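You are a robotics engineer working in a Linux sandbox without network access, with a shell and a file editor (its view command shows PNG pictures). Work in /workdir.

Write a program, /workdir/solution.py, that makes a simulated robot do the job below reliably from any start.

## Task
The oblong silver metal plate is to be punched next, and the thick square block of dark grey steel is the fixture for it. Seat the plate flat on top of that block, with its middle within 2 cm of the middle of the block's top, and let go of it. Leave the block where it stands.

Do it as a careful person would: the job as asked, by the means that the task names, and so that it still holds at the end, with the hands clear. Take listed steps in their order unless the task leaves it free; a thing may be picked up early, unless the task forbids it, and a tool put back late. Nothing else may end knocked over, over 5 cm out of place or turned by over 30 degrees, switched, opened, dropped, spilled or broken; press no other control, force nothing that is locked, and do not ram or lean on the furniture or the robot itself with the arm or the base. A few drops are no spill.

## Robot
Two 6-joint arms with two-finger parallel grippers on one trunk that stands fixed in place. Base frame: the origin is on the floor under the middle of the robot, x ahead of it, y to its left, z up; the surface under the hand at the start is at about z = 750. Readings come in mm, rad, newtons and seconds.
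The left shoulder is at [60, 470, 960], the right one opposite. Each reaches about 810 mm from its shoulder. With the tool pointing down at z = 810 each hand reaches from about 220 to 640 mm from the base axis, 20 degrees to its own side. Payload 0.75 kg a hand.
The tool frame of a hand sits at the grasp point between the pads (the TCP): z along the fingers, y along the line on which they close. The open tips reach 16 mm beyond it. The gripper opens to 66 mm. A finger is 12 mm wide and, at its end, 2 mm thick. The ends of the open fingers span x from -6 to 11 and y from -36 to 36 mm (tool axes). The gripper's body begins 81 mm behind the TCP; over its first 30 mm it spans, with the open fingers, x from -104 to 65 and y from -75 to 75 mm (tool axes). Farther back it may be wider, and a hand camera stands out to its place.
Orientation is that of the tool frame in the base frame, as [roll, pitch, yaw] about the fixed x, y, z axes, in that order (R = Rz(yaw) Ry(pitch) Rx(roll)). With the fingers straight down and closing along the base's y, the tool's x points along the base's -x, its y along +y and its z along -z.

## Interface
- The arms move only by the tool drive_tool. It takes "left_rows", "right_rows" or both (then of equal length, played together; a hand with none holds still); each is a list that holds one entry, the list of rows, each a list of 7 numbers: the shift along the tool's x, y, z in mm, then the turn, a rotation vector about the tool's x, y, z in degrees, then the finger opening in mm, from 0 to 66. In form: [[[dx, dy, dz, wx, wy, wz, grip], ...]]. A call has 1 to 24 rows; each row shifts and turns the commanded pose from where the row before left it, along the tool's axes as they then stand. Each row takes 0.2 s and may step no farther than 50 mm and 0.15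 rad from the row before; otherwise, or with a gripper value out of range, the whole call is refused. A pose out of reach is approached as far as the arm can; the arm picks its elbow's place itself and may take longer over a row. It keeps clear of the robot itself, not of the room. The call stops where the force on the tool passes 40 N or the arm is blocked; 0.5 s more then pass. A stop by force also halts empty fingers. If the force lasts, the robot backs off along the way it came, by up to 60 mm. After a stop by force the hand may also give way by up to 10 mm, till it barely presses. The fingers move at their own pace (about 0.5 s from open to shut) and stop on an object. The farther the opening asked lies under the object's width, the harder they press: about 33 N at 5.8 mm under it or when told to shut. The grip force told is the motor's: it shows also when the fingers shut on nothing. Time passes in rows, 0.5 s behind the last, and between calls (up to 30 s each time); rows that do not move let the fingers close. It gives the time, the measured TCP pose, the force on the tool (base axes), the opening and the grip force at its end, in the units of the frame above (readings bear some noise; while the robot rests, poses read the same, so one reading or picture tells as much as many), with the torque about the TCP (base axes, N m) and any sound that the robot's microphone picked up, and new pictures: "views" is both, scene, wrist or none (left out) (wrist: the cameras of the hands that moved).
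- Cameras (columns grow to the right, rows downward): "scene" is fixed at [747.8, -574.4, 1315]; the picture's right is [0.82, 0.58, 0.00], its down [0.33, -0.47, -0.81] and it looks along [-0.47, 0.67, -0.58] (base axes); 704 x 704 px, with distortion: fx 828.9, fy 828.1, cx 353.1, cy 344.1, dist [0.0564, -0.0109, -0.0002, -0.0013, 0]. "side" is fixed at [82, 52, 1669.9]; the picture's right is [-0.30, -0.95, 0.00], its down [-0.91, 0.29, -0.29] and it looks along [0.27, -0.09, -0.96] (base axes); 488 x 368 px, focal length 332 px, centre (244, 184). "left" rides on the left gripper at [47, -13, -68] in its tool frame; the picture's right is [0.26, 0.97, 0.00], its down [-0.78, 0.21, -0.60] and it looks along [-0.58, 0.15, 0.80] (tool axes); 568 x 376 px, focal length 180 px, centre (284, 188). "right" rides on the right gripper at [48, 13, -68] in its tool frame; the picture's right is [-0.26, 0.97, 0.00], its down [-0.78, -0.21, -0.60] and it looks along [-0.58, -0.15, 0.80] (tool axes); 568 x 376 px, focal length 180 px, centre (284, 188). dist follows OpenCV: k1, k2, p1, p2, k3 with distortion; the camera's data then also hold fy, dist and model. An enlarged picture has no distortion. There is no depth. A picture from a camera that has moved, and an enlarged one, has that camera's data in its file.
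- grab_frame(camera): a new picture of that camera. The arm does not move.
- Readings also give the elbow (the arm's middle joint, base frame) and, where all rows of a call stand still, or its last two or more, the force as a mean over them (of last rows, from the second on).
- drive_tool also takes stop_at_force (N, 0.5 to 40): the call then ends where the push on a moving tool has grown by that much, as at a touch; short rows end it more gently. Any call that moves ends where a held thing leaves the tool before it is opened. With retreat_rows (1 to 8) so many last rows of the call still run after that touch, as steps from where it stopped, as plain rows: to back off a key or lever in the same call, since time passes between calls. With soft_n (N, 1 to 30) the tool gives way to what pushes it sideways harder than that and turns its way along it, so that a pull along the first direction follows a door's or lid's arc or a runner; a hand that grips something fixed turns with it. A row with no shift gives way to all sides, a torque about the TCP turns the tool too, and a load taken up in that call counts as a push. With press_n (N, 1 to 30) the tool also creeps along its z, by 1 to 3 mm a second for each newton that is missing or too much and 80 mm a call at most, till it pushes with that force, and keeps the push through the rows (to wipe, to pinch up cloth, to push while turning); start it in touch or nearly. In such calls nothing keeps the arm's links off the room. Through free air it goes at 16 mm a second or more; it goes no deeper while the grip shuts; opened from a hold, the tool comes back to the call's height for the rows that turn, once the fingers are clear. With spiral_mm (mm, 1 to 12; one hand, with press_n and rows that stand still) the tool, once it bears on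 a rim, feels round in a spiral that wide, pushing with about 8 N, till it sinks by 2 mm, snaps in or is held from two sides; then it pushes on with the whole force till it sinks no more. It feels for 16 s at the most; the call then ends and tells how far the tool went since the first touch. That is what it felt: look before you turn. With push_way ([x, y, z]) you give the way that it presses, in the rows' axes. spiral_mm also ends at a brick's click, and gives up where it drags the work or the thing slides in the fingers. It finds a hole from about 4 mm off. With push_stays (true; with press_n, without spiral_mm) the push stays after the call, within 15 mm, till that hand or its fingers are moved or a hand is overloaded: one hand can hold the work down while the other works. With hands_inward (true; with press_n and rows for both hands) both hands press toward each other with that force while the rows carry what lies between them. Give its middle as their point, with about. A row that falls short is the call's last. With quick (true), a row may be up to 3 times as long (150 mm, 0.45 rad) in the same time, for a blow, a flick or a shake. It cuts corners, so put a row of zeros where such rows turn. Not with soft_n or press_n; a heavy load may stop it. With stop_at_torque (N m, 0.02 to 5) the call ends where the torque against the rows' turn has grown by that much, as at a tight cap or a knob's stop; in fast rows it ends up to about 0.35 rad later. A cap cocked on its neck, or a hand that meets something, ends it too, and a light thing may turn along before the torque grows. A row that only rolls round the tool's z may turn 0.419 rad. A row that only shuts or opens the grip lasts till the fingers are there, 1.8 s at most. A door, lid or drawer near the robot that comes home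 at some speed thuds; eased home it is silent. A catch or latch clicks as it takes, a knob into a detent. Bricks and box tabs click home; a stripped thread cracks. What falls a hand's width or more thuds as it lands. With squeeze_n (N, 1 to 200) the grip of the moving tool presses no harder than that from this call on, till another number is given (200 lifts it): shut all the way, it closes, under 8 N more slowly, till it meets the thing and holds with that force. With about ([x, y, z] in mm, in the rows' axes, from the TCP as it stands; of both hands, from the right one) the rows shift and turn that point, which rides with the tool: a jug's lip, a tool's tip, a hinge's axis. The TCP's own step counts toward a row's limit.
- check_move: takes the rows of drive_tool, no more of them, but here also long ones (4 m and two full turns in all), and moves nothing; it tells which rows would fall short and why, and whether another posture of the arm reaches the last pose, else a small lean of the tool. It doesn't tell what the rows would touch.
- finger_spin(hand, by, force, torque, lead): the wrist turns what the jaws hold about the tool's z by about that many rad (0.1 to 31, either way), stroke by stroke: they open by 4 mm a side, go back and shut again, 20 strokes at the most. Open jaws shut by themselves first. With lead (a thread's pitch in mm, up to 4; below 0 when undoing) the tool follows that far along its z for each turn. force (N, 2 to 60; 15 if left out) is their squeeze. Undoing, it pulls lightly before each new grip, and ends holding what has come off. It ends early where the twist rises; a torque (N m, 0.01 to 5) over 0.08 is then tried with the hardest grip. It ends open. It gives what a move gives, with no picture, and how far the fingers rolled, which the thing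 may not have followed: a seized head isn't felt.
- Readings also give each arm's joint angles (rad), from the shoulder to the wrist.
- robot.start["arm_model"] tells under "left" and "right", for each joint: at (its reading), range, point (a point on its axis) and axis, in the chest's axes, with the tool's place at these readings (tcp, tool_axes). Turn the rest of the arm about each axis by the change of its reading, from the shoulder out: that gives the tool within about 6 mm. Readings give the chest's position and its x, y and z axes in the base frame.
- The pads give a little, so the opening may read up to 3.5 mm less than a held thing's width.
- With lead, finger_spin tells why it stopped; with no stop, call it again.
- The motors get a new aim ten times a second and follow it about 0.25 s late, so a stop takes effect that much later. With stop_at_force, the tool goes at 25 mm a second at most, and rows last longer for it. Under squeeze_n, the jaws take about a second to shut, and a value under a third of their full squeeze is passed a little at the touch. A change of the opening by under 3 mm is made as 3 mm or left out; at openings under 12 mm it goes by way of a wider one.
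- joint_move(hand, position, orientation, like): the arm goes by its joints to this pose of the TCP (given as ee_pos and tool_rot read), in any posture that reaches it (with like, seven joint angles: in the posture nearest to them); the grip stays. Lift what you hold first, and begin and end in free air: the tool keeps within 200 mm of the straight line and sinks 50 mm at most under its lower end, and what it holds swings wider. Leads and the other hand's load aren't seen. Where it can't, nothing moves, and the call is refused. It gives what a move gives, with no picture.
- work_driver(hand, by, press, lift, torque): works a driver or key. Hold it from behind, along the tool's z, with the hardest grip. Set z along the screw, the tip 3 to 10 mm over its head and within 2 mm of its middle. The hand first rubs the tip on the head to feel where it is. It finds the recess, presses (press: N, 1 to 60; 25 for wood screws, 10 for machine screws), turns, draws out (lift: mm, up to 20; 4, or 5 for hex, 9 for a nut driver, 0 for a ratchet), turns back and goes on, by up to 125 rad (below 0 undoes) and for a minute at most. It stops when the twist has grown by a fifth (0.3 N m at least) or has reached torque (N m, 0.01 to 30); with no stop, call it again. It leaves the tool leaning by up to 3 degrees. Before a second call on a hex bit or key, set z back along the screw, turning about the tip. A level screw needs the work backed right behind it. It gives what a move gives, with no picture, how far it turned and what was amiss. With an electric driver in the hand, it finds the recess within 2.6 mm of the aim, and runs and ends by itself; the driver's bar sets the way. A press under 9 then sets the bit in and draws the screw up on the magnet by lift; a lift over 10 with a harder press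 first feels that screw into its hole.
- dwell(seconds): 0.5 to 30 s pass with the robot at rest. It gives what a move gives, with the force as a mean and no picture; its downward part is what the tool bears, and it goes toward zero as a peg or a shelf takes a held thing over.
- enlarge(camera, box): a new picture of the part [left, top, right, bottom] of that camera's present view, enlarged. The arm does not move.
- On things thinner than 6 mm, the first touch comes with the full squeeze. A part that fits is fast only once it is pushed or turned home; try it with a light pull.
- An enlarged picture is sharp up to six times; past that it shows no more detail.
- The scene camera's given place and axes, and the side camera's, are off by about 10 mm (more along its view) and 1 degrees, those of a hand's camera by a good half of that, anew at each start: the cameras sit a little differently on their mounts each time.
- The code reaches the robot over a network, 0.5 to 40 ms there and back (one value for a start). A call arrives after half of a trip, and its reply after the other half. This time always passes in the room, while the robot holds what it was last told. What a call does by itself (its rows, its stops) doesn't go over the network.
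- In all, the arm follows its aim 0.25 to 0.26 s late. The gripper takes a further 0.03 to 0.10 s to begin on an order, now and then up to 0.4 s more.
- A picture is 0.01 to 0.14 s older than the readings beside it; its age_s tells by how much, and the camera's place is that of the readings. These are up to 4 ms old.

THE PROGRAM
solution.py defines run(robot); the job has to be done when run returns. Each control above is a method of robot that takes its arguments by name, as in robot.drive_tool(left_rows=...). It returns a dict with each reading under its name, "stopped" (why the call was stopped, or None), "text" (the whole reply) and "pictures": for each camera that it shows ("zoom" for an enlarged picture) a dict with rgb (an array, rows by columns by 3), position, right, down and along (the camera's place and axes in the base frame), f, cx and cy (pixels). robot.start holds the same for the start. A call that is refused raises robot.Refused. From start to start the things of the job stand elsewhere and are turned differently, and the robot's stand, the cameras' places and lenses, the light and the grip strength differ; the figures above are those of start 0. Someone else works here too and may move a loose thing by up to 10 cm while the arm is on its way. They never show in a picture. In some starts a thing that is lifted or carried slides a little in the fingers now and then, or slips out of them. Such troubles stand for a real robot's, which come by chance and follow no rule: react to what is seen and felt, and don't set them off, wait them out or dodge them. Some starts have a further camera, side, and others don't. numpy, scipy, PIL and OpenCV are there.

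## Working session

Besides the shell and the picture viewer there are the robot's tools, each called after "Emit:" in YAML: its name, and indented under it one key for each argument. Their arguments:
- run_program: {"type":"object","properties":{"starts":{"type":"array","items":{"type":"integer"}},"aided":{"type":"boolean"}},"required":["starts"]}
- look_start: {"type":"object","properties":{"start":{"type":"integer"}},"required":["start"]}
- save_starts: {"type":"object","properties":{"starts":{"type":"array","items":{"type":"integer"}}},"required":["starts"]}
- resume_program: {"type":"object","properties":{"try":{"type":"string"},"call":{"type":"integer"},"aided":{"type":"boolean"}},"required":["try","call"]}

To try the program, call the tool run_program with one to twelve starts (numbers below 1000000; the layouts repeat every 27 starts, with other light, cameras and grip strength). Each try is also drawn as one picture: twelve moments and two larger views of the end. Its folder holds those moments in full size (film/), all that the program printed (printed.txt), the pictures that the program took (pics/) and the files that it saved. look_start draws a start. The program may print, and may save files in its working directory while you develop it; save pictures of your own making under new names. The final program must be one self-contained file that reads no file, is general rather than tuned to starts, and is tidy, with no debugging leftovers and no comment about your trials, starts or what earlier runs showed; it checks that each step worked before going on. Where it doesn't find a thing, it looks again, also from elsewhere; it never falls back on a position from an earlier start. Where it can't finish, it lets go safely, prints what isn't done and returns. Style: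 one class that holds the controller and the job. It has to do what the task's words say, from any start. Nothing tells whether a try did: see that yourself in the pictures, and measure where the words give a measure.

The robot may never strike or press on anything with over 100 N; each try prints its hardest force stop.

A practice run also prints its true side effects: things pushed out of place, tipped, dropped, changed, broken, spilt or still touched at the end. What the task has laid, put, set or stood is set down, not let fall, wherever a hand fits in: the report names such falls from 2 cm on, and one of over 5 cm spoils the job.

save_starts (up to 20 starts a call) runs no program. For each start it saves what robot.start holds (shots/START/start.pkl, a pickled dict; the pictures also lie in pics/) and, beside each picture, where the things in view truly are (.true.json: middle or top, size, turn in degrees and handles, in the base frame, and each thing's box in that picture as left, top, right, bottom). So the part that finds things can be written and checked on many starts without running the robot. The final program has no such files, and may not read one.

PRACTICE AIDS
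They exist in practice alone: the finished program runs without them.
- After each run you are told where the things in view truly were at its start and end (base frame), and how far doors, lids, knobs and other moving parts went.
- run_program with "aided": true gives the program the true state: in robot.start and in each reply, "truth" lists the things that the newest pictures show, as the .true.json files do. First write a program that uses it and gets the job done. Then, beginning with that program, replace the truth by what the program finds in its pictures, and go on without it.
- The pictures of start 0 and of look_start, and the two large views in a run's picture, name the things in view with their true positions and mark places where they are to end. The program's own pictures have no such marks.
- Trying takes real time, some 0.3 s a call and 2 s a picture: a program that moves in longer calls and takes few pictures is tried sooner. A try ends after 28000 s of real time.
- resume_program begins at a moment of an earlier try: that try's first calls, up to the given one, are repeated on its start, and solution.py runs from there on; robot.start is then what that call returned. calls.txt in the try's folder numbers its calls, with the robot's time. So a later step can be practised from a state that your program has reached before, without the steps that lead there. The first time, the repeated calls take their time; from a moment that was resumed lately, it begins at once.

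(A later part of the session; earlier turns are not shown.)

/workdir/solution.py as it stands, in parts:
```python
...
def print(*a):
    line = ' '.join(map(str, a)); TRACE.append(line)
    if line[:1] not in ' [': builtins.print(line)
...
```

```bash
cd /workdir && cat dev/sol.py dev/cls.py > solution.py && cp solution.py dev/final_v1.py && python3 - <<'E'
import ast, re, collections
src=open('solution.py').read()
t=ast.parse(src)
names=set()
for n in t.body:
    if isinstance(n, ast.Assign):
        for x in ast.walk(n.targets[0]):
            if isinstance(x, ast.Name): names.add(x.id)
    elif isinstance(n,(ast.FunctionDef,)): names.add(n.name)
    elif isinstance(n, ast.ClassDef):
        for m in n.body:
            if isinstance(m, ast.FunctionDef): names.add(m.name)
    elif isinstance(n,(ast.Import,ast.ImportFrom)):
        for a in n.names: names.add(a.asname or a.name)
for n in sorted(names):
    c=len(re.findall(r'\b'+n+r'\b',src))
    if c<2: print('unused',n)
print(max(len(l) for l in src.splitlines()), sum(len(l)>125 for l in src.splitlines()), len(src.splitlines()))
for i,l in enumerate(src.splitlines(),1):
    if len(l)>125: print(i,len(l))
E
```

```text
unused __init__
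135 10 880
33 135
191 128
276 128
296 129
342 127
354 126
364 130
689 126
780 133
848 126
```

Emit:
run_program:
  starts: [100,101,102,103,104,105,106,107,108,109,110,111]

```text
start 100: the program ran to its end; ended at 104 s after 105 calls; force stops 0; side effects: none; picture: runs/042_start100/film.png
truly, at the start (base frame, mm): oblong blank backup plate middle [583.0, -98.0, 753.0], turned 143.0 degrees; punching block seat top [305.0, 111.0, 767.0], turned -28.0 degrees; spray bottle middle [210.0, -825.0, 885.0], turned -90.0 degrees; laminated guide board middle [507.0, 280.0, 752.0], turned 180.0 degrees; steel punching block middle [305.0, 111.0, 760.0], turned -118.0 degrees; sponge middle [340.0, -825.0, 766.0]; rubber stamp middle [460.0, -680.0, 790.0], turned -90.0 degrees; ink pad middle [463.0, -815.0, 759.0], turned -90.0 degrees; grey node computer middle [637.0, 292.0, 772.0], turned 178.0 degrees; red display wedge middle [444.0, -35.0, 759.0], turned 180.0 degrees; chip card reader middle [500.0, -566.0, 771.0], turned 180.0 degrees; ink pad lid middle [537.0, -815.0, 753.0], turned to 180.0 degrees (shut 0.0, open 180.0); cased miner fan middle [661.0, 44.0, 784.0], turned to 0.0 degrees (shut 0.0, open 360.0); cased miner middle [640.0, 38.0, 772.0], turned -165.0 degrees; black computer lid middle [718.0, 180.0, 774.0], turned -180.0 degrees; black mini computer middle [718.0, 180.0, 762.0], turned -180.0 degrees
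truly, at the end (base frame, mm): oblong blank backup plate middle [305.0, 112.0, 770.0], turned 152.0 degrees; punching block seat top [305.0, 111.0, 767.0], turned -28.0 degrees; white charging plug middle [511.0, -485.0, 754.0], turned 90.0 degrees; chip card reader middle [500.0, -566.0, 771.0], turned 180.0 degrees; centre punch tip middle [473.0, 545.0, 758.0], slid to -0.0 (shut 0.0, open 12.0); automatic centre punch middle [533.0, 545.0, 758.0], turned 180.0 degrees; rubber stamp middle [460.0, -680.0, 790.0], turned -90.0 degrees; round power plug middle [509.0, -285.0, 755.0], turned 90.0 degrees; white charging lead middle [622.0, -440.0, 753.0]; laminated guide board middle [507.0, 280.0, 752.0], turned 180.0 degrees; teal chip card middle [620.0, -580.0, 753.0], turned 180.0 degrees; blue card tray middle [620.0, -580.0, 756.0], turned 180.0 degrees; round power lead middle [622.0, -331.0, 753.0]; spare washer middle [609.0, 584.0, 754.0], turned -95.0 degrees; grey plate tray middle [640.0, 485.0, 757.0], turned 180.0 degrees; microfibre cloth middle [316.0, 719.0, 753.0], its own corners [[145.0, 883.0, 753.0], [154.0, 559.0, 754.0], [477.0, 562.0, 754.0], [468.0, 885.0, 755.0]], 100% lying open
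truly, parts that move: ink pad lid turns from 0 (shut) to 180 (open) degrees: 180 at the start, 180 to 180 on the way, 180 at the end; cased miner fan turns from 0 (shut) to 360 (open) degrees: 0 at the start, 0 to 0 on the way, 0 at the end; centre punch tip slides from 0 (shut) to 12 (open) mm: -0 at the start, -0 to -0 on the way, -0 at the end; wallet on key slides from 0 (shut) to 1 (open) mm: -0 at the start, -0 to -0 on the way, -0 at the end; wallet ok key slides from 0 (shut) to 1 (open) mm: -0 at the start, -0 to -0 on the way, -0 at the end; wallet f key slides from 0 (shut) to 1 (open) mm: -0 at the start, -0 to -0 on the way, -0 at the end; wallet down key slides from 0 (shut) to 1 (open) mm: -0 at the start, -0 to -0 on the way, -0 at the end; wallet delete key slides from 0 (shut) to 1 (open) mm: -0 at the start, -0 to -0 on the way, -0 at the end
The plate is seated in the block.

start 101: the program ran to its end; ended at 88 s after 91 calls; force stops 0; side effects: none; picture: runs/042_start101/film.png
truly, at the start (base frame, mm): oblong blank backup plate middle [583.0, -98.0, 753.0], turned 143.0 degrees; punching block seat top [367.0, 87.0, 767.0], turned 127.0 degrees; steel punching block middle [367.0, 87.0, 760.0], turned 37.0 degrees; red display wedge middle [444.0, -35.0, 759.0], turned 180.0 degrees; touchscreen wallet side button middle [481.0, -157.0, 757.0], slid to -0.0 (shut 0.0, open 0.0); laminated guide board middle [507.0, 280.0, 752.0], turned 180.0 degrees; black touchscreen wallet middle [516.0, -187.0, 756.0], turned -169.0 degrees; orange opening pick middle [527.0, -154.0, 751.0], turned 176.0 degrees; clear usb dongle middle [558.0, -127.0, 755.0], turned 68.0 degrees; round power plug middle [509.0, -285.0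, 755.0], turned 90.0 degrees; grey node computer middle [637.0, 292.0, 772.0], turned 178.0 degrees; handwritten note card middle [595.0, -179.0, 751.0], turned -176.0 degrees; cased miner fan middle [661.0, 44.0, 784.0], turned to 0.0 degrees (shut 0.0, open 360.0); cased miner middle [640.0, 38.0, 772.0], turned -165.0 degrees; black computer lid middle [718.0, 180.0, 774.0], turned -180.0 degrees; black mini computer middle [718.0, 180.0, 762.0], turned -180.0 degrees
truly, at the end (base frame, mm): oblong blank backup plate middle [368.0, 90.0, 770.0], turned 127.0 degrees; punching block seat top [369.0, 89.0, 767.0], turned 127.0 degrees; white charging plug middle [511.0, -485.0, 754.0], turned 90.0 degrees; chip card reader middle [500.0, -566.0, 771.0], turned 180.0 degrees; automatic centre punch middle [533.0, 545.0, 758.0], turned 180.0 degrees; rubber stamp middle [460.0, -680.0, 790.0], turned -90.0 degrees; round power plug middle [509.0, -285.0, 755.0], turned 90.0 degrees; white charging lead middle [622.0, -440.0, 753.0]; laminated guide board middle [507.0, 280.0, 752.0], turned 180.0 degrees; teal chip card middle [620.0, -580.0, 753.0], turned 180.0 degrees; blue card tray middle [620.0, -580.0, 756.0], turned 180.0 degrees; grey plate tray middle [640.0, 485.0, 757.0], turned 180.0 degrees; round power lead middle [622.0, -331.0, 753.0]; microfibre cloth middle [316.0, 719.0, 753.0], its own corners [[145.0, 883.0, 753.0], [154.0, 559.0, 754.0], [477.0, 562.0, 754.0], [468.0, 885.0, 755.0]], 100% lying open; yellow washer tray middle [640.0, 600.0, 757.0], turned 180.0 degrees; grey node computer middle [637.0, 292.0, 772.0], turned 178.0 degrees
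truly, parts that move: touchscreen wallet side button slides from 0 (shut) to 0 (open) mm: -0 at the start, -0 to -0 on the way, -0 at the end; cased miner fan turns from 0 (shut) to 360 (open) degrees: 0 at the start, 0 to 0 on the way, 0 at the end; wallet on key slides from 0 (shut) to 1 (open) mm: -0 at the start, -0 to -0 on the way, -0 at the end; wallet ok key slides from 0 (shut) to 1 (open) mm: -0 at the start, -0 to -0 on the way, -0 at the end; wallet down key slides from 0 (shut) to 1 (open) mm: -0 at the start, -0 to -0 on the way, -0 at the end; wallet f key slides from 0 (shut) to 1 (open) mm: -0 at the start, -0 to -0 on the way, -0 at the end; wallet delete key slides from 0 (shut) to 1 (open) mm: -0 at the start, -0 to -0 on the way, -0 at the end; wallet up key slides from 0 (shut) to 1 (open) mm: -0 at the start, -0 to -0 on the way, -0 at the end
The plate is seated in the block.

start 102: the program ran to its end; ended at 95 s after 98 calls; force stops 0; side effects: none; picture: runs/042_start102/film.png
truly, at the start (base frame, mm): oblong blank backup plate middle [633.0, -148.0, 753.0], turned 143.0 degrees; punching block seat top [384.0, 79.0, 767.0], turned -66.0 degrees; steel punching block middle [384.0, 79.0, 760.0], turned -156.0 degrees; laminated guide board middle [557.0, 230.0, 752.0], turned 180.0 degrees; red display wedge middle [494.0, -85.0, 759.0], turned 180.0 degrees; black touchscreen wallet middle [566.0, -237.0, 756.0], turned -169.0 degrees; orange opening pick middle [577.0, -204.0, 751.0], turned 176.0 degrees; round power plug middle [559.0, -335.0, 755.0], turned 90.0 degrees; clear usb dongle middle [608.0, -177.0, 755.0], turned 68.0 degrees; grey node computer middle [687.0, 242.0, 772.0], turned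 178.0 degrees; handwritten note card middle [645.0, -229.0, 751.0], turned -176.0 degrees; cased miner middle [690.0, -12.0, 772.0], turned -165.0 degrees; cased miner fan middle [711.0, -6.0, 784.0], turned to 0.0 degrees (shut 0.0, open 360.0); signer select button middle [709.0, -139.0, 769.0], slid to -0.0 (shut 0.0, open 0.0); black computer lid middle [768.0, 130.0, 774.0], turned -180.0 degrees; wallet on key middle [719.0, -229.0, 766.0], slid to -0.0 (shut 0.0, open 1.0)
truly, at the end (base frame, mm): oblong blank backup plate middle [387.0, 81.0, 770.0], turned 114.0 degrees; punching block seat top [387.0, 82.0, 767.0], turned -66.0 degrees; white charging plug middle [561.0, -535.0, 754.0], turned 90.0 degrees; automatic centre punch middle [583.0, 495.0, 758.0], turned 180.0 degrees; chip card reader middle [550.0, -616.0, 771.0], turned 180.0 degrees; round power plug middle [559.0, -335.0, 755.0], turned 90.0 degrees; microfibre cloth middle [366.0, 669.0, 753.0], its own corners [[195.0, 833.0, 753.0], [204.0, 509.0, 754.0], [527.0, 512.0, 754.0], [518.0, 835.0, 755.0]], 100% lying open; rubber stamp middle [510.0, -730.0, 790.0], turned -90.0 degrees; white charging lead middle [672.0, -490.0, 753.0]; black touchscreen wallet middle [566.0, -237.0, 756.0], turned -169.0 degrees; round power lead middle [672.0, -381.0, 753.0]; laminated guide board middle [557.0, 230.0, 752.0], turned 180.0 degrees; grey plate tray middle [690.0, 435.0, 757.0], turned 180.0 degrees; teal chip card middle [670.0, -630.0, 753.0], turned 180.0 degrees; blue card tray middle [670.0, -630.0, 756.0], turned 180.0 degrees; orange opening pick middle [577.0, -204.0, 751.0], turned 176.0 degrees
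truly, parts that move: cased miner fan turns from 0 (shut) to 360 (open) degrees: 0 at the start, 0 to 0 on the way, 0 at the end; signer select button slides from 0 (shut) to 0 (open) mm: -0 at the start, -0 to -0 on the way, -0 at the end; wallet on key slides from 0 (shut) to 1 (open) mm: -0 at the start, -0 to -0 on the way, -0 at the end; wallet ok key slides from 0 (shut) to 1 (open) mm: -0 at the start, -0 to -0 on the way, -0 at the end; touchscreen wallet side button slides from 0 (shut) to 0 (open) mm: -0 at the start, -0 to -0 on the way, -0 at the end; wallet f key slides from 0 (shut) to 1 (open) mm: -0 at the start, -0 to -0 on the way, -0 at the end; wallet down key slides from 0 (shut) to 1 (open) mm: -0 at the start, -0 to -0 on the way, -0 at the end; wallet delete key slides from 0 (shut) to 1 (open) mm: -0 at the start, -0 to -0 on the way, -0 at the end
The plate is seated in the block.

start 103: the program ran to its end; ended at 84 s after 85 calls; force stops 0; side effects: none; picture: runs/042_start103/film.png
truly, at the start (base frame, mm): oblong blank backup plate middle [633.0, -148.0, 753.0], turned 143.0 degrees; punching block seat top [359.0, -27.0, 767.0], turned -4.0 degrees; round power plug middle [559.0, -335.0, 755.0], turned 90.0 degrees; black touchscreen wallet middle [566.0, -237.0, 756.0], turned -169.0 degrees; steel punching block middle [359.0, -27.0, 760.0], turned -94.0 degrees; orange opening pick middle [577.0, -204.0, 751.0], turned 176.0 degrees; red display wedge middle [494.0, -85.0, 759.0], turned 180.0 degrees; clear usb dongle middle [608.0, -177.0, 755.0], turned 68.0 degrees; handwritten note card middle [645.0, -229.0, 751.0], turned -176.0 degrees; white charging plug middle [561.0, -535.0, 754.0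], turned 90.0 degrees; round power lead middle [672.0, -381.0, 753.0]; white charging lead middle [672.0, -490.0, 753.0]; clear keypad wallet middle [734.0, -258.0, 759.0], turned -178.0 degrees; signer select button middle [709.0, -139.0, 769.0], slid to -0.0 (shut 0.0, open 0.0); chip card reader middle [550.0, -616.0, 771.0], turned 180.0 degrees; plain washer middle [728.0, -188.0, 752.0], turned 180.0 degrees
truly, at the end (base frame, mm): oblong blank backup plate middle [359.0, -27.0, 770.0], turned 176.0 degrees; punching block seat top [359.0, -27.0, 767.0], turned -4.0 degrees; centre punch tip middle [523.0, 495.0, 758.0], slid to -0.0 (shut 0.0, open 12.0); white charging plug middle [561.0, -535.0, 754.0], turned 90.0 degrees; automatic centre punch middle [583.0, 495.0, 758.0], turned 180.0 degrees; chip card reader middle [550.0, -616.0, 771.0], turned 180.0 degrees; round power plug middle [559.0, -335.0, 755.0], turned 90.0 degrees; microfibre cloth middle [366.0, 669.0, 753.0], its own corners [[195.0, 833.0, 753.0], [204.0, 509.0, 754.0], [527.0, 512.0, 754.0], [518.0, 835.0, 755.0]], 100% lying open; white charging lead middle [672.0, -490.0, 753.0]; black touchscreen wallet middle [566.0, -237.0, 756.0], turned -169.0 degrees; round power lead middle [672.0, -381.0, 753.0]; laminated guide board middle [557.0, 230.0, 752.0], turned 180.0 degrees; grey plate tray middle [690.0, 435.0, 757.0], turned 180.0 degrees; teal chip card middle [670.0, -630.0, 753.0], turned 180.0 degrees; blue card tray middle [670.0, -630.0, 756.0], turned 180.0 degrees; orange opening pick middle [577.0, -204.0, 751.0], turned 176.0 degrees
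truly, parts that move: signer select button slides from 0 (shut) to 0 (open) mm: -0 at the start, -0 to -0 on the way, -0 at the end; centre punch tip slides from 0 (shut) to 12 (open) mm: -0 at the start, -0 to -0 on the way, -0 at the end; cased miner fan turns from 0 (shut) to 360 (open) degrees: 0 at the start, 0 to 0 on the way, 0 at the end; wallet on key slides from 0 (shut) to 1 (open) mm: -0 at the start, -0 to -0 on the way, -0 at the end; wallet ok key slides from 0 (shut) to 1 (open) mm: -0 at the start, -0 to -0 on the way, -0 at the end; wallet down key slides from 0 (shut) to 1 (open) mm: -0 at the start, -0 to -0 on the way, -0 at the end; wallet f key slides from 0 (shut) to 1 (open) mm: -0 at the start, -0 to -0 on the way, -0 at the end; wallet delete key slides from 0 (shut) to 1 (open) mm: -0 at the start, -0 to -0 on the way, -0 at the end
The plate is seated in the block.

start 104: the program ran to its end; ended at 123 s after 125 calls; force stops 0; side effects: none; picture: runs/042_start104/film.png
truly, at the start (base frame, mm): oblong blank backup plate middle [633.0, -148.0, 753.0], turned 143.0 degrees; punching block seat top [316.0, -6.0, 767.0], turned 84.0 degrees; steel punching block middle [316.0, -6.0, 760.0], turned -6.0 degrees; round power plug middle [559.0, -335.0, 755.0], turned 90.0 degrees; black touchscreen wallet middle [566.0, -237.0, 756.0], turned -169.0 degrees; laminated guide board middle [557.0, 230.0, 752.0], turned 180.0 degrees; orange opening pick middle [577.0, -204.0, 751.0], turned 176.0 degrees; clear usb dongle middle [608.0, -177.0, 755.0], turned 68.0 degrees; red display wedge middle [494.0, -85.0, 759.0], turned 180.0 degrees; handwritten note card middle [645.0, -229.0, 751.0], turned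 -176.0 degrees; round power lead middle [672.0, -381.0, 753.0]; grey node computer middle [687.0, 242.0, 772.0], turned 178.0 degrees; clear keypad wallet middle [734.0, -258.0, 759.0], turned -178.0 degrees; signer select button middle [709.0, -139.0, 769.0], slid to -0.0 (shut 0.0, open 0.0); white charging lead middle [672.0, -490.0, 753.0]; cased miner middle [690.0, -12.0, 772.0], turned -165.0 degrees
truly, at the end (base frame, mm): oblong blank backup plate middle [318.0, -3.0, 770.0], turned 83.0 degrees; punching block seat top [318.0, -4.0, 767.0], turned 83.0 degrees; white charging plug middle [561.0, -535.0, 754.0], turned 90.0 degrees; chip card reader middle [550.0, -616.0, 771.0], turned 180.0 degrees; automatic centre punch middle [583.0, 495.0, 758.0], turned 180.0 degrees; microfibre cloth middle [366.0, 669.0, 753.0], its own corners [[195.0, 833.0, 753.0], [204.0, 509.0, 754.0], [527.0, 512.0, 754.0], [518.0, 835.0, 755.0]], 100% lying open; round power plug middle [559.0, -335.0, 755.0], turned 90.0 degrees; rubber stamp middle [510.0, -730.0, 790.0], turned -90.0 degrees; white charging lead middle [672.0, -490.0, 753.0]; spare washer middle [659.0, 534.0, 754.0], turned -95.0 degrees; round power lead middle [672.0, -381.0, 753.0]; spare washer middle [659.0, 566.0, 754.0], turned -146.0 degrees; black touchscreen wallet middle [566.0, -237.0, 756.0], turned -169.0 degrees; laminated guide board middle [557.0, 230.0, 752.0], turned 180.0 degrees; grey plate tray middle [690.0, 435.0, 757.0], turned 180.0 degrees; spare washer middle [690.0, 534.0, 754.0], turned -112.0 degrees
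truly, parts that move: signer select button slides from 0 (shut) to 0 (open) mm: -0 at the start, -0 to -0 on the way, -0 at the end; cased miner fan turns from 0 (shut) to 360 (open) degrees: 0 at the start, 0 to 0 on the way, 0 at the end; wallet on key slides from 0 (shut) to 1 (open) mm: -0 at the start, -0 to -0 on the way, -0 at the end; wallet ok key slides from 0 (shut) to 1 (open) mm: -0 at the start, -0 to -0 on the way, -0 at the end; wallet down key slides from 0 (shut) to 1 (open) mm: -0 at the start, -0 to -0 on the way, -0 at the end; wallet f key slides from 0 (shut) to 1 (open) mm: -0 at the start, -0 to -0 on the way, -0 at the end; wallet delete key slides from 0 (shut) to 1 (open) mm: -0 at the start, -0 to -0 on the way, -0 at the end; wallet up key slides from 0 (shut) to 1 (open) mm: -0 at the start, -0 to -0 on the way, -0 at the end
The plate is seated in the block.

start 105: the program ran to its end; ended at 91 s after 100 calls; force stops 0; side effects: none; picture: runs/042_start105/film.png
truly, at the start (base frame, mm): oblong blank backup plate middle [583.0, -148.0, 753.0], turned 143.0 degrees; punching block seat top [356.0, -33.0, 767.0], turned 41.0 degrees; black touchscreen wallet middle [516.0, -237.0, 756.0], turned -169.0 degrees; red display wedge middle [444.0, -85.0, 759.0], turned 180.0 degrees; orange opening pick middle [527.0, -204.0, 751.0], turned 176.0 degrees; steel punching block middle [356.0, -33.0, 760.0], turned -49.0 degrees; round power plug middle [509.0, -335.0, 755.0], turned 90.0 degrees; clear usb dongle middle [558.0, -177.0, 755.0], turned 68.0 degrees; handwritten note card middle [595.0, -229.0, 751.0], turned -176.0 degrees; laminated guide board middle [507.0, 230.0, 752.0], turned 180.0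 degrees; wallet on key middle [669.0, -229.0, 766.0], slid to -0.0 (shut 0.0, open 1.0); wallet ok key middle [670.0, -239.0, 766.0], slid to -0.0 (shut 0.0, open 1.0); wallet down key middle [670.0, -250.0, 766.0], slid to -0.0 (shut 0.0, open 1.0); round power lead middle [622.0, -381.0, 753.0]; wallet f key middle [680.0, -228.0, 766.0], slid to -0.0 (shut 0.0, open 1.0); wallet delete key middle [680.0, -239.0, 766.0], slid to -0.0 (shut 0.0, open 1.0)
truly, at the end (base frame, mm): oblong blank backup plate middle [357.0, -32.0, 770.0], turned 131.0 degrees; punching block seat top [357.0, -32.0, 767.0], turned 41.0 degrees; automatic centre punch middle [533.0, 495.0, 758.0], turned 180.0 degrees; white charging plug middle [511.0, -535.0, 754.0], turned 90.0 degrees; chip card reader middle [500.0, -616.0, 771.0], turned 180.0 degrees; round power plug middle [509.0, -335.0, 755.0], turned 90.0 degrees; microfibre cloth middle [316.0, 669.0, 753.0], its own corners [[145.0, 833.0, 753.0], [154.0, 509.0, 754.0], [477.0, 512.0, 754.0], [468.0, 835.0, 755.0]], 100% lying open; white charging lead middle [622.0, -490.0, 753.0]; round power lead middle [622.0, -381.0, 753.0]; grey plate tray middle [640.0, 435.0, 757.0], turned 180.0 degrees; rubber stamp middle [460.0, -730.0, 790.0], turned -90.0 degrees; black touchscreen wallet middle [516.0, -237.0, 756.0], turned -169.0 degrees; laminated guide board middle [507.0, 230.0, 752.0], turned 180.0 degrees; teal chip card middle [620.0, -630.0, 753.0], turned 180.0 degrees; blue card tray middle [620.0, -630.0, 756.0], turned 180.0 degrees; orange opening pick middle [527.0, -204.0, 751.0], turned 176.0 degrees
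truly, parts that move: wallet on key slides from 0 (shut) to 1 (open) mm: -0 at the start, -0 to -0 on the way, -0 at the end; wallet ok key slides from 0 (shut) to 1 (open) mm: -0 at the start, -0 to -0 on the way, -0 at the end; wallet down key slides from 0 (shut) to 1 (open) mm: -0 at the start, -0 to -0 on the way, -0 at the end; wallet f key slides from 0 (shut) to 1 (open) mm: -0 at the start, -0 to -0 on the way, -0 at the end; wallet delete key slides from 0 (shut) to 1 (open) mm: -0 at the start, -0 to -0 on the way, -0 at the end; signer select button slides from 0 (shut) to 0 (open) mm: -0 at the start, -0 to -0 on the way, -0 at the end; cased miner fan turns from 0 (shut) to 360 (open) degrees: 0 at the start, 0 to 0 on the way, 0 at the end; touchscreen wallet side button slides from 0 (shut) to 0 (open) mm: -0 at the start, -0 to -0 on the way, -0 at the end
The plate is seated in the block.

start 106: the program ran to its end; ended at 114 s after 126 calls; force stops 0; side effects: none; picture: runs/042_start106/film.png
truly, at the start (base frame, mm): oblong blank backup plate middle [583.0, -148.0, 753.0], turned 143.0 degrees; punching block seat top [399.0, 68.0, 767.0], turned -93.0 degrees; steel punching block middle [399.0, 68.0, 760.0], turned 177.0 degrees; red display wedge middle [444.0, -85.0, 759.0], turned 180.0 degrees; black touchscreen wallet middle [516.0, -237.0, 756.0], turned -169.0 degrees; orange opening pick middle [527.0, -204.0, 751.0], turned 176.0 degrees; clear usb dongle middle [558.0, -177.0, 755.0], turned 68.0 degrees; round power plug middle [509.0, -335.0, 755.0], turned 90.0 degrees; laminated guide board middle [507.0, 230.0, 752.0], turned 180.0 degrees; handwritten note card middle [595.0, -229.0,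 751.0], turned -176.0 degrees; cased miner reset button middle [606.0, -50.0, 778.0], slid to -0.0 (shut 0.0, open 1.0); cased miner page button middle [623.0, -45.0, 778.0], slid to -0.0 (shut 0.0, open 1.0); signer select button middle [659.0, -139.0, 769.0], slid to -0.0 (shut 0.0, open 0.0); plain washer middle [678.0, -188.0, 752.0], turned 180.0 degrees; blue signer board middle [682.0, -139.0, 759.0], turned 179.0 degrees; grey node computer middle [637.0, 242.0, 772.0], turned 178.0 degrees
truly, at the end (base frame, mm): oblong blank backup plate middle [399.0, 70.0, 770.0], turned 178.0 degrees; punching block seat top [400.0, 70.0, 767.0], turned -92.0 degrees; white charging plug middle [511.0, -535.0, 754.0], turned 90.0 degrees; chip card reader middle [500.0, -616.0, 771.0], turned 180.0 degrees; round power plug middle [509.0, -335.0, 755.0], turned 90.0 degrees; microfibre cloth middle [316.0, 669.0, 753.0], its own corners [[145.0, 833.0, 753.0], [154.0, 509.0, 754.0], [477.0, 512.0, 754.0], [468.0, 835.0, 755.0]], 100% lying open; grey plate tray middle [640.0, 435.0, 757.0], turned 180.0 degrees; white charging lead middle [622.0, -490.0, 753.0]; yellow washer tray middle [640.0, 550.0, 757.0], turned 180.0 degrees; rubber stamp middle [460.0, -730.0, 790.0], turned -90.0 degrees; round power lead middle [622.0, -381.0, 753.0]; laminated guide board middle [507.0, 230.0, 752.0], turned 180.0 degrees; black touchscreen wallet middle [516.0, -237.0, 756.0], turned -169.0 degrees; teal chip card middle [620.0, -630.0, 753.0], turned 180.0 degrees; blue card tray middle [620.0, -630.0, 756.0], turned 180.0 degrees; orange opening pick middle [527.0, -204.0, 751.0], turned 176.0 degrees
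truly, parts that move: cased miner reset button slides from 0 (shut) to 1 (open) mm: -0 at the start, -0 to -0 on the way, -0 at the end; cased miner page button slides from 0 (shut) to 1 (open) mm: -0 at the start, -0 to -0 on the way, -0 at the end; signer select button slides from 0 (shut) to 0 (open) mm: -0 at the start, -0 to -0 on the way, -0 at the end; cased miner fan turns from 0 (shut) to 360 (open) degrees: 0 at the start, 0 to 0 on the way, 0 at the end; wallet on key slides from 0 (shut) to 1 (open) mm: -0 at the start, -0 to -0 on the way, -0 at the end; wallet ok key slides from 0 (shut) to 1 (open) mm: -0 at the start, -0 to -0 on the way, -0 at the end; wallet down key slides from 0 (shut) to 1 (open) mm: -0 at the start, -0 to -0 on the way, -0 at the end; wallet f key slides from 0 (shut) to 1 (open) mm: -0 at the start, -0 to -0 on the way, -0 at the end
The plate is seated in the block.

start 107: the program ran to its end; ended at 95 s after 95 calls; force stops 0; side effects: none; picture: runs/042_start107/film.png
truly, at the start (base frame, mm): oblong blank backup plate middle [633.0, -148.0, 753.0], turned 143.0 degrees; punching block seat top [309.0, 119.0, 767.0], turned 70.0 degrees; steel punching block middle [309.0, 119.0, 760.0], turned -20.0 degrees; red display wedge middle [494.0, -85.0, 759.0], turned 180.0 degrees; black touchscreen wallet middle [566.0, -237.0, 756.0], turned -169.0 degrees; orange opening pick middle [577.0, -204.0, 751.0], turned 176.0 degrees; round power plug middle [559.0, -335.0, 755.0], turned 90.0 degrees; clear usb dongle middle [608.0, -177.0, 755.0], turned 68.0 degrees; handwritten note card middle [645.0, -229.0, 751.0], turned -176.0 degrees; laminated guide board middle [557.0, 230.0,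 752.0], turned 180.0 degrees; wallet on key middle [719.0, -229.0, 766.0], slid to -0.0 (shut 0.0, open 1.0); wallet ok key middle [720.0, -239.0, 766.0], slid to -0.0 (shut 0.0, open 1.0); wallet down key middle [720.0, -250.0, 766.0], slid to -0.0 (shut 0.0, open 1.0); round power lead middle [672.0, -381.0, 753.0]; wallet f key middle [730.0, -228.0, 766.0], slid to -0.0 (shut 0.0, open 1.0); wallet delete key middle [730.0, -239.0, 766.0], slid to -0.0 (shut 0.0, open 1.0)
truly, at the end (base frame, mm): oblong blank backup plate middle [311.0, 123.0, 770.0], turned 160.0 degrees; punching block seat top [311.0, 123.0, 767.0], turned 70.0 degrees; white charging plug middle [561.0, -535.0, 754.0], turned 90.0 degrees; automatic centre punch middle [583.0, 495.0, 758.0], turned 180.0 degrees; chip card reader middle [550.0, -616.0, 771.0], turned 180.0 degrees; microfibre cloth middle [366.0, 669.0, 753.0], its own corners [[195.0, 833.0, 753.0], [204.0, 509.0, 754.0], [527.0, 512.0, 754.0], [518.0, 835.0, 755.0]], 100% lying open; round power plug middle [559.0, -335.0, 755.0], turned 90.0 degrees; rubber stamp middle [510.0, -730.0, 790.0], turned -90.0 degrees; spare washer middle [659.0, 534.0, 754.0], turned -95.0 degrees; white charging lead middle [672.0, -490.0, 753.0]; black touchscreen wallet middle [566.0, -237.0, 756.0], turned -169.0 degrees; round power lead middle [672.0, -381.0, 753.0]; laminated guide board middle [557.0, 230.0, 752.0], turned 180.0 degrees; grey plate tray middle [690.0, 435.0, 757.0], turned 180.0 degrees; spare washer middle [690.0, 534.0, 754.0], turned -112.0 degrees; yellow washer tray middle [690.0, 550.0, 757.0], turned 180.0 degrees
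truly, parts that move: wallet on key slides from 0 (shut) to 1 (open) mm: -0 at the start, -0 to -0 on the way, -0 at the end; wallet ok key slides from 0 (shut) to 1 (open) mm: -0 at the start, -0 to -0 on the way, -0 at the end; wallet down key slides from 0 (shut) to 1 (open) mm: -0 at the start, -0 to -0 on the way, -0 at the end; wallet f key slides from 0 (shut) to 1 (open) mm: -0 at the start, -0 to -0 on the way, -0 at the end; wallet delete key slides from 0 (shut) to 1 (open) mm: -0 at the start, -0 to -0 on the way, -0 at the end; touchscreen wallet side button slides from 0 (shut) to 0 (open) mm: -0 at the start, -0 to -0 on the way, -0 at the end; cased miner reset button slides from 0 (shut) to 1 (open) mm: -0 at the start, -0 to -0 on the way, -0 at the end; signer select button slides from 0 (shut) to 0 (open) mm: -0 at the start, -0 to -0 on the way, -0 at the end
The plate is seated in the block.

start 108: the program ran to its end; ended at 180 s after 185 calls; force stops 0; side effects: none; picture: runs/042_start108/film.png
truly, at the start (base frame, mm): oblong blank backup plate middle [583.0, -148.0, 753.0], turned 143.0 degrees; punching block seat top [259.0, 98.0, 767.0], turned -58.0 degrees; steel punching block middle [259.0, 98.0, 760.0], turned -148.0 degrees; red display wedge middle [444.0, -85.0, 759.0], turned 180.0 degrees; touchscreen wallet side button middle [481.0, -207.0, 757.0], slid to -0.0 (shut 0.0, open 0.0); laminated guide board middle [507.0, 230.0, 752.0], turned 180.0 degrees; black touchscreen wallet middle [516.0, -237.0, 756.0], turned -169.0 degrees; orange opening pick middle [527.0, -204.0, 751.0], turned 176.0 degrees; cased miner reset button middle [606.0, -50.0, 778.0], slid to -0.0 (shut 0.0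, open 1.0); clear usb dongle middle [558.0, -177.0, 755.0], turned 68.0 degrees; cased miner page button middle [623.0, -45.0, 778.0], slid to -0.0 (shut 0.0, open 1.0); round power plug middle [509.0, -335.0, 755.0], turned 90.0 degrees; cased miner middle [640.0, -12.0, 772.0], turned -165.0 degrees; cased miner fan middle [661.0, -6.0, 784.0], turned to 0.0 degrees (shut 0.0, open 360.0); grey node computer middle [637.0, 242.0, 772.0], turned 178.0 degrees; handwritten note card middle [595.0, -229.0, 751.0], turned -176.0 degrees
truly, at the end (base frame, mm): oblong blank backup plate middle [260.0, 96.0, 770.0], turned 121.0 degrees; punching block seat top [260.0, 96.0, 767.0], turned -59.0 degrees; white charging plug middle [511.0, -535.0, 754.0], turned 90.0 degrees; automatic centre punch middle [533.0, 495.0, 758.0], turned 180.0 degrees; chip card reader middle [500.0, -616.0, 771.0], turned 180.0 degrees; round power plug middle [509.0, -335.0, 755.0], turned 90.0 degrees; microfibre cloth middle [316.0, 669.0, 753.0], its own corners [[145.0, 833.0, 753.0], [154.0, 509.0, 754.0], [477.0, 512.0, 754.0], [468.0, 835.0, 755.0]], 100% lying open; white charging lead middle [622.0, -490.0, 753.0]; spare washer middle [609.0, 534.0, 754.0], turned -95.0 degrees; rubber stamp middle [460.0, -730.0, 790.0], turned -90.0 degrees; spare washer middle [609.0, 566.0, 754.0], turned -146.0 degrees; round power lead middle [622.0, -381.0, 753.0]; grey plate tray middle [640.0, 435.0, 757.0], turned 180.0 degrees; spare washer middle [640.0, 534.0, 754.0], turned -112.0 degrees; black touchscreen wallet middle [516.0, -237.0, 756.0], turned -169.0 degrees; yellow washer tray middle [640.0, 550.0, 757.0], turned 180.0 degrees
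truly, parts that move: touchscreen wallet side button slides from 0 (shut) to 0 (open) mm: -0 at the start, -0 to -0 on the way, -0 at the end; cased miner reset button slides from 0 (shut) to 1 (open) mm: -0 at the start, -0 to -0 on the way, -0 at the end; cased miner page button slides from 0 (shut) to 1 (open) mm: -0 at the start, -0 to -0 on the way, -0 at the end; cased miner fan turns from 0 (shut) to 360 (open) degrees: 0 at the start, 0 to 0 on the way, 0 at the end; signer select button slides from 0 (shut) to 0 (open) mm: -0 at the start, -0 to -0 on the way, -0 at the end; wallet on key slides from 0 (shut) to 1 (open) mm: -0 at the start, -0 to -0 on the way, -0 at the end; wallet ok key slides from 0 (shut) to 1 (open) mm: -0 at the start, -0 to -0 on the way, -0 at the end; wallet f key slides from 0 (shut) to 1 (open) mm: -0 at the start, -0 to -0 on the way, -0 at the end
Setback: the plate did not come down over the pocket.
The plate is seated in the block.

start 109: the program ran to its end; ended at 133 s after 120 calls; force stops 0; side effects: none; picture: runs/042_start109/film.png
truly, at the start (base frame, mm): oblong blank backup plate middle [583.0, -148.0, 753.0], turned 143.0 degrees; punching block seat top [272.0, -141.0, 767.0], turned 39.0 degrees; red display wedge middle [444.0, -85.0, 759.0], turned -180.0 degrees; steel punching block middle [272.0, -141.0, 760.0], turned -51.0 degrees; round power plug middle [510.0, -335.0, 755.0], turned 90.0 degrees; black touchscreen wallet middle [516.0, -237.0, 756.0], turned -169.0 degrees; orange opening pick middle [527.0, -204.0, 751.0], turned 176.0 degrees; clear usb dongle middle [558.0, -177.0, 755.0], turned 69.0 degrees; handwritten note card middle [595.0, -229.0, 751.0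], turned -176.0 degrees; round power lead middle [622.0, -381.0, 753.0]; laminated guide board middle [507.0, 230.0, 752.0], turned 180.0 degrees; white charging plug middle [511.0, -535.0, 754.0], turned 90.0 degrees; wallet down key middle [670.0, -249.0, 766.0], slid to -0.0 (shut 0.0, open 1.0); wallet ok key middle [670.0, -239.0, 766.0], slid to -0.0 (shut 0.0, open 1.0); cased miner middle [640.0, -12.0, 772.0], turned -165.0 degrees; wallet on key middle [669.0, -228.0, 766.0], slid to -0.0 (shut 0.0, open 1.0)
truly, at the end (base frame, mm): oblong blank backup plate middle [272.0, -142.0, 770.0], turned 127.0 degrees; punching block seat top [272.0, -143.0, 767.0], turned 37.0 degrees; centre punch tip middle [473.0, 495.0, 758.0], slid to -0.0 (shut 0.0, open 12.0); white charging plug middle [511.0, -535.0, 754.0], turned 90.0 degrees; automatic centre punch middle [533.0, 495.0, 758.0], turned 180.0 degrees; chip card reader middle [500.0, -616.0, 771.0], turned -180.0 degrees; round power plug middle [510.0, -335.0, 755.0], turned 90.0 degrees; white charging lead middle [622.0, -489.0, 753.0]; microfibre cloth middle [316.0, 669.0, 753.0], its own corners [[145.0, 833.0, 753.0], [154.0, 509.0, 754.0], [477.0, 512.0, 754.0], [468.0, 835.0, 755.0]], 100% lying open; spare washer middle [609.0, 534.0, 754.0], turned -95.0 degrees; round power lead middle [622.0, -381.0, 753.0]; rubber stamp middle [460.0, -730.0, 790.0], turned -90.0 degrees; spare washer middle [609.0, 566.0, 754.0], turned -146.0 degrees; black touchscreen wallet middle [516.0, -237.0, 756.0], turned -169.0 degrees; grey plate tray middle [640.0, 435.0, 757.0], turned 180.0 degrees; spare washer middle [640.0, 534.0, 754.0], turned -112.0 degrees
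truly, parts that move: wallet down key slides from 0 (shut) to 1 (open) mm: -0 at the start, -0 to -0 on the way, -0 at the end; wallet ok key slides from 0 (shut) to 1 (open) mm: -0 at the start, -0 to -0 on the way, -0 at the end; wallet on key slides from 0 (shut) to 1 (open) mm: -0 at the start, -0 to -0 on the way, -0 at the end; cased miner reset button slides from 0 (shut) to 1 (open) mm: -0 at the start, -0 to -0 on the way, -0 at the end; centre punch tip slides from 0 (shut) to 12 (open) mm: -0 at the start, -0 to -0 on the way, -0 at the end; wallet up key slides from 0 (shut) to 1 (open) mm: -0 at the start, -0 to -0 on the way, -0 at the end; wallet five key slides from 0 (shut) to 1 (open) mm: -0 at the start, -0 to -0 on the way, -0 at the end; wallet four key slides from 0 (shut) to 1 (open) mm: -0 at the start, -0 to -0 on the way, -0 at the end
Setback: the arm was stopped: stopped in row 6 (right hand): the held thing left the tool; the commanded pose is now the measured one.
The plate is seated in the block.

start 110: the program ran to its end; ended at 92 s after 97 calls; force stops 0; side effects: none; picture: runs/042_start110/film.png
truly, at the start (base frame, mm): oblong blank backup plate middle [583.0, -48.0, 753.0], turned 143.0 degrees; punching block seat top [321.0, 43.0, 767.0], turned -33.0 degrees; steel punching block middle [321.0, 43.0, 760.0], turned -123.0 degrees; red display wedge middle [444.0, 15.0, 759.0], turned -180.0 degrees; black touchscreen wallet middle [516.0, -137.0, 756.0], turned -169.0 degrees; round power plug middle [510.0, -235.0, 755.0], turned 90.0 degrees; orange opening pick middle [527.0, -104.0, 751.0], turned 176.0 degrees; clear usb dongle middle [558.0, -77.0, 755.0], turned 69.0 degrees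; laminated guide board middle [507.0, 330.0, 752.0], turned 180.0 degrees; handwritten note card middle [595.0, -129.0, 751.0], turned -176.0 degrees; cased miner middle [640.0, 88.0, 772.0], turned -165.0 degrees; cased miner fan middle [661.0, 95.0, 784.0], turned to 0.0 degrees (shut 0.0, open 360.0); round power lead middle [622.0, -281.0, 753.0]; grey node computer middle [637.0, 343.0, 772.0], turned 178.0 degrees; signer select button middle [659.0, -38.0, 769.0], slid to -0.0 (shut 0.0, open 0.0); clear keypad wallet middle [684.0, -158.0, 759.0], turned -178.0 degrees
truly, at the end (base frame, mm): oblong blank backup plate middle [321.0, 44.0, 770.0], turned 148.0 degrees; punching block seat top [321.0, 44.0, 767.0], turned -32.0 degrees; chip card reader middle [500.0, -516.0, 771.0], turned -180.0 degrees; white charging plug middle [511.0, -435.0, 754.0], turned 90.0 degrees; rubber stamp middle [460.0, -630.0, 790.0], turned -90.0 degrees; centre punch tip middle [473.0, 595.0, 758.0], slid to -0.0 (shut 0.0, open 12.0); automatic centre punch middle [533.0, 595.0, 758.0], turned 180.0 degrees; laminated guide board middle [507.0, 330.0, 752.0], turned 180.0 degrees; teal chip card middle [620.0, -530.0, 753.0], turned 180.0 degrees; blue card tray middle [620.0, -530.0, 756.0], turned -180.0 degrees; white charging lead middle [622.0, -389.0, 753.0]; grey plate tray middle [640.0, 535.0, 757.0], turned 180.0 degrees; grey node computer middle [637.0, 343.0, 772.0], turned 178.0 degrees; round power plug middle [510.0, -235.0, 755.0], turned 90.0 degrees; spare washer middle [609.0, 666.0, 754.0], turned -146.0 degrees; voucher card middle [615.0, -660.0, 751.0], turned -180.0 degrees
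truly, parts that move: cased miner fan turns from 0 (shut) to 360 (open) degrees: 0 at the start, 0 to 0 on the way, 0 at the end; signer select button slides from 0 (shut) to 0 (open) mm: -0 at the start, -0 to -0 on the way, -0 at the end; centre punch tip slides from 0 (shut) to 12 (open) mm: -0 at the start, -0 to -0 on the way, -0 at the end; touchscreen wallet side button slides from 0 (shut) to 0 (open) mm: -0 at the start, -0 to -0 on the way, -0 at the end; wallet down key slides from 0 (shut) to 1 (open) mm: -0 at the start, -0 to -0 on the way, -0 at the end; wallet on key slides from 0 (shut) to 1 (open) mm: -0 at the start, -0 to -0 on the way, -0 at the end; wallet ok key slides from 0 (shut) to 1 (open) mm: -0 at the start, -0 to -0 on the way, -0 at the end; wallet f key slides from 0 (shut) to 1 (open) mm: -0 at the start, -0 to -0 on the way, -0 at the end
The plate is seated in the block.

start 111: the program ran to its end; ended at 127 s after 128 calls; force stops 0; side effects: none; picture: runs/042_start111/film.png
truly, at the start (base frame, mm): oblong blank backup plate middle [583.0, -98.0, 753.0], turned 143.0 degrees; punching block seat top [314.0, 145.0, 767.0], turned 110.0 degrees; steel punching block middle [314.0, 145.0, 760.0], turned 20.0 degrees; laminated guide board middle [507.0, 280.0, 752.0], turned 180.0 degrees; red display wedge middle [444.0, -35.0, 759.0], turned 180.0 degrees; touchscreen wallet side button middle [481.0, -157.0, 757.0], slid to -0.0 (shut 0.0, open 0.0); black touchscreen wallet middle [516.0, -187.0, 756.0], turned -169.0 degrees; orange opening pick middle [527.0, -154.0, 751.0], turned 176.0 degrees; clear usb dongle middle [558.0, -127.0, 755.0], turned 68.0 degrees; cased miner middle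 [640.0, 38.0, 772.0], turned -165.0 degrees; grey node computer middle [637.0, 292.0, 772.0], turned 178.0 degrees; cased miner fan middle [661.0, 44.0, 784.0], turned to 0.0 degrees (shut 0.0, open 360.0); round power plug middle [509.0, -285.0, 755.0], turned 90.0 degrees; handwritten note card middle [595.0, -179.0, 751.0], turned -176.0 degrees; black computer lid middle [718.0, 180.0, 774.0], turned -180.0 degrees; black mini computer middle [718.0, 180.0, 762.0], turned -180.0 degrees
truly, at the end (base frame, mm): oblong blank backup plate middle [314.0, 145.0, 770.0], turned -159.0 degrees; punching block seat top [314.0, 145.0, 767.0], turned 111.0 degrees; centre punch tip middle [473.0, 545.0, 758.0], slid to -0.0 (shut 0.0, open 12.0); chip card reader middle [500.0, -566.0, 771.0], turned 180.0 degrees; white charging plug middle [511.0, -485.0, 754.0], turned 90.0 degrees; automatic centre punch middle [533.0, 545.0, 758.0], turned 180.0 degrees; rubber stamp middle [460.0, -680.0, 790.0], turned -90.0 degrees; round power plug middle [509.0, -285.0, 755.0], turned 90.0 degrees; laminated guide board middle [507.0, 280.0, 752.0], turned 180.0 degrees; white charging lead middle [622.0, -440.0, 753.0]; teal chip card middle [620.0, -580.0, 753.0], turned 180.0 degrees; blue card tray middle [620.0, -580.0, 756.0], turned 180.0 degrees; spare washer middle [609.0, 584.0, 754.0], turned -95.0 degrees; grey plate tray middle [640.0, 485.0, 757.0], turned 180.0 degrees; microfibre cloth middle [316.0, 719.0, 753.0], its own corners [[145.0, 883.0, 753.0], [154.0, 559.0, 754.0], [477.0, 562.0, 754.0], [468.0, 885.0, 755.0]], 100% lying open; spray bottle trigger middle [210.0, -788.0, 975.0], turned to -0.0 degrees (shut 0.0, open 20.0)
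truly, parts that move: touchscreen wallet side button slides from 0 (shut) to 0 (open) mm: -0 at the start, -0 to -0 on the way, -0 at the end; cased miner fan turns from 0 (shut) to 360 (open) degrees: 0 at the start, 0 to 0 on the way, 0 at the end; centre punch tip slides from 0 (shut) to 12 (open) mm: -0 at the start, -0 to -0 on the way, -0 at the end; wallet on key slides from 0 (shut) to 1 (open) mm: -0 at the start, -0 to -0 on the way, -0 at the end; wallet ok key slides from 0 (shut) to 1 (open) mm: -0 at the start, -0 to -0 on the way, -0 at the end; wallet down key slides from 0 (shut) to 1 (open) mm: -0 at the start, -0 to -0 on the way, -0 at the end; wallet f key slides from 0 (shut) to 1 (open) mm: -0 at the start, -0 to -0 on the way, -0 at the end; wallet delete key slides from 0 (shut) to 1 (open) mm: -0 at the start, -0 to -0 on the way, -0 at the end
The plate is seated in the block.
```

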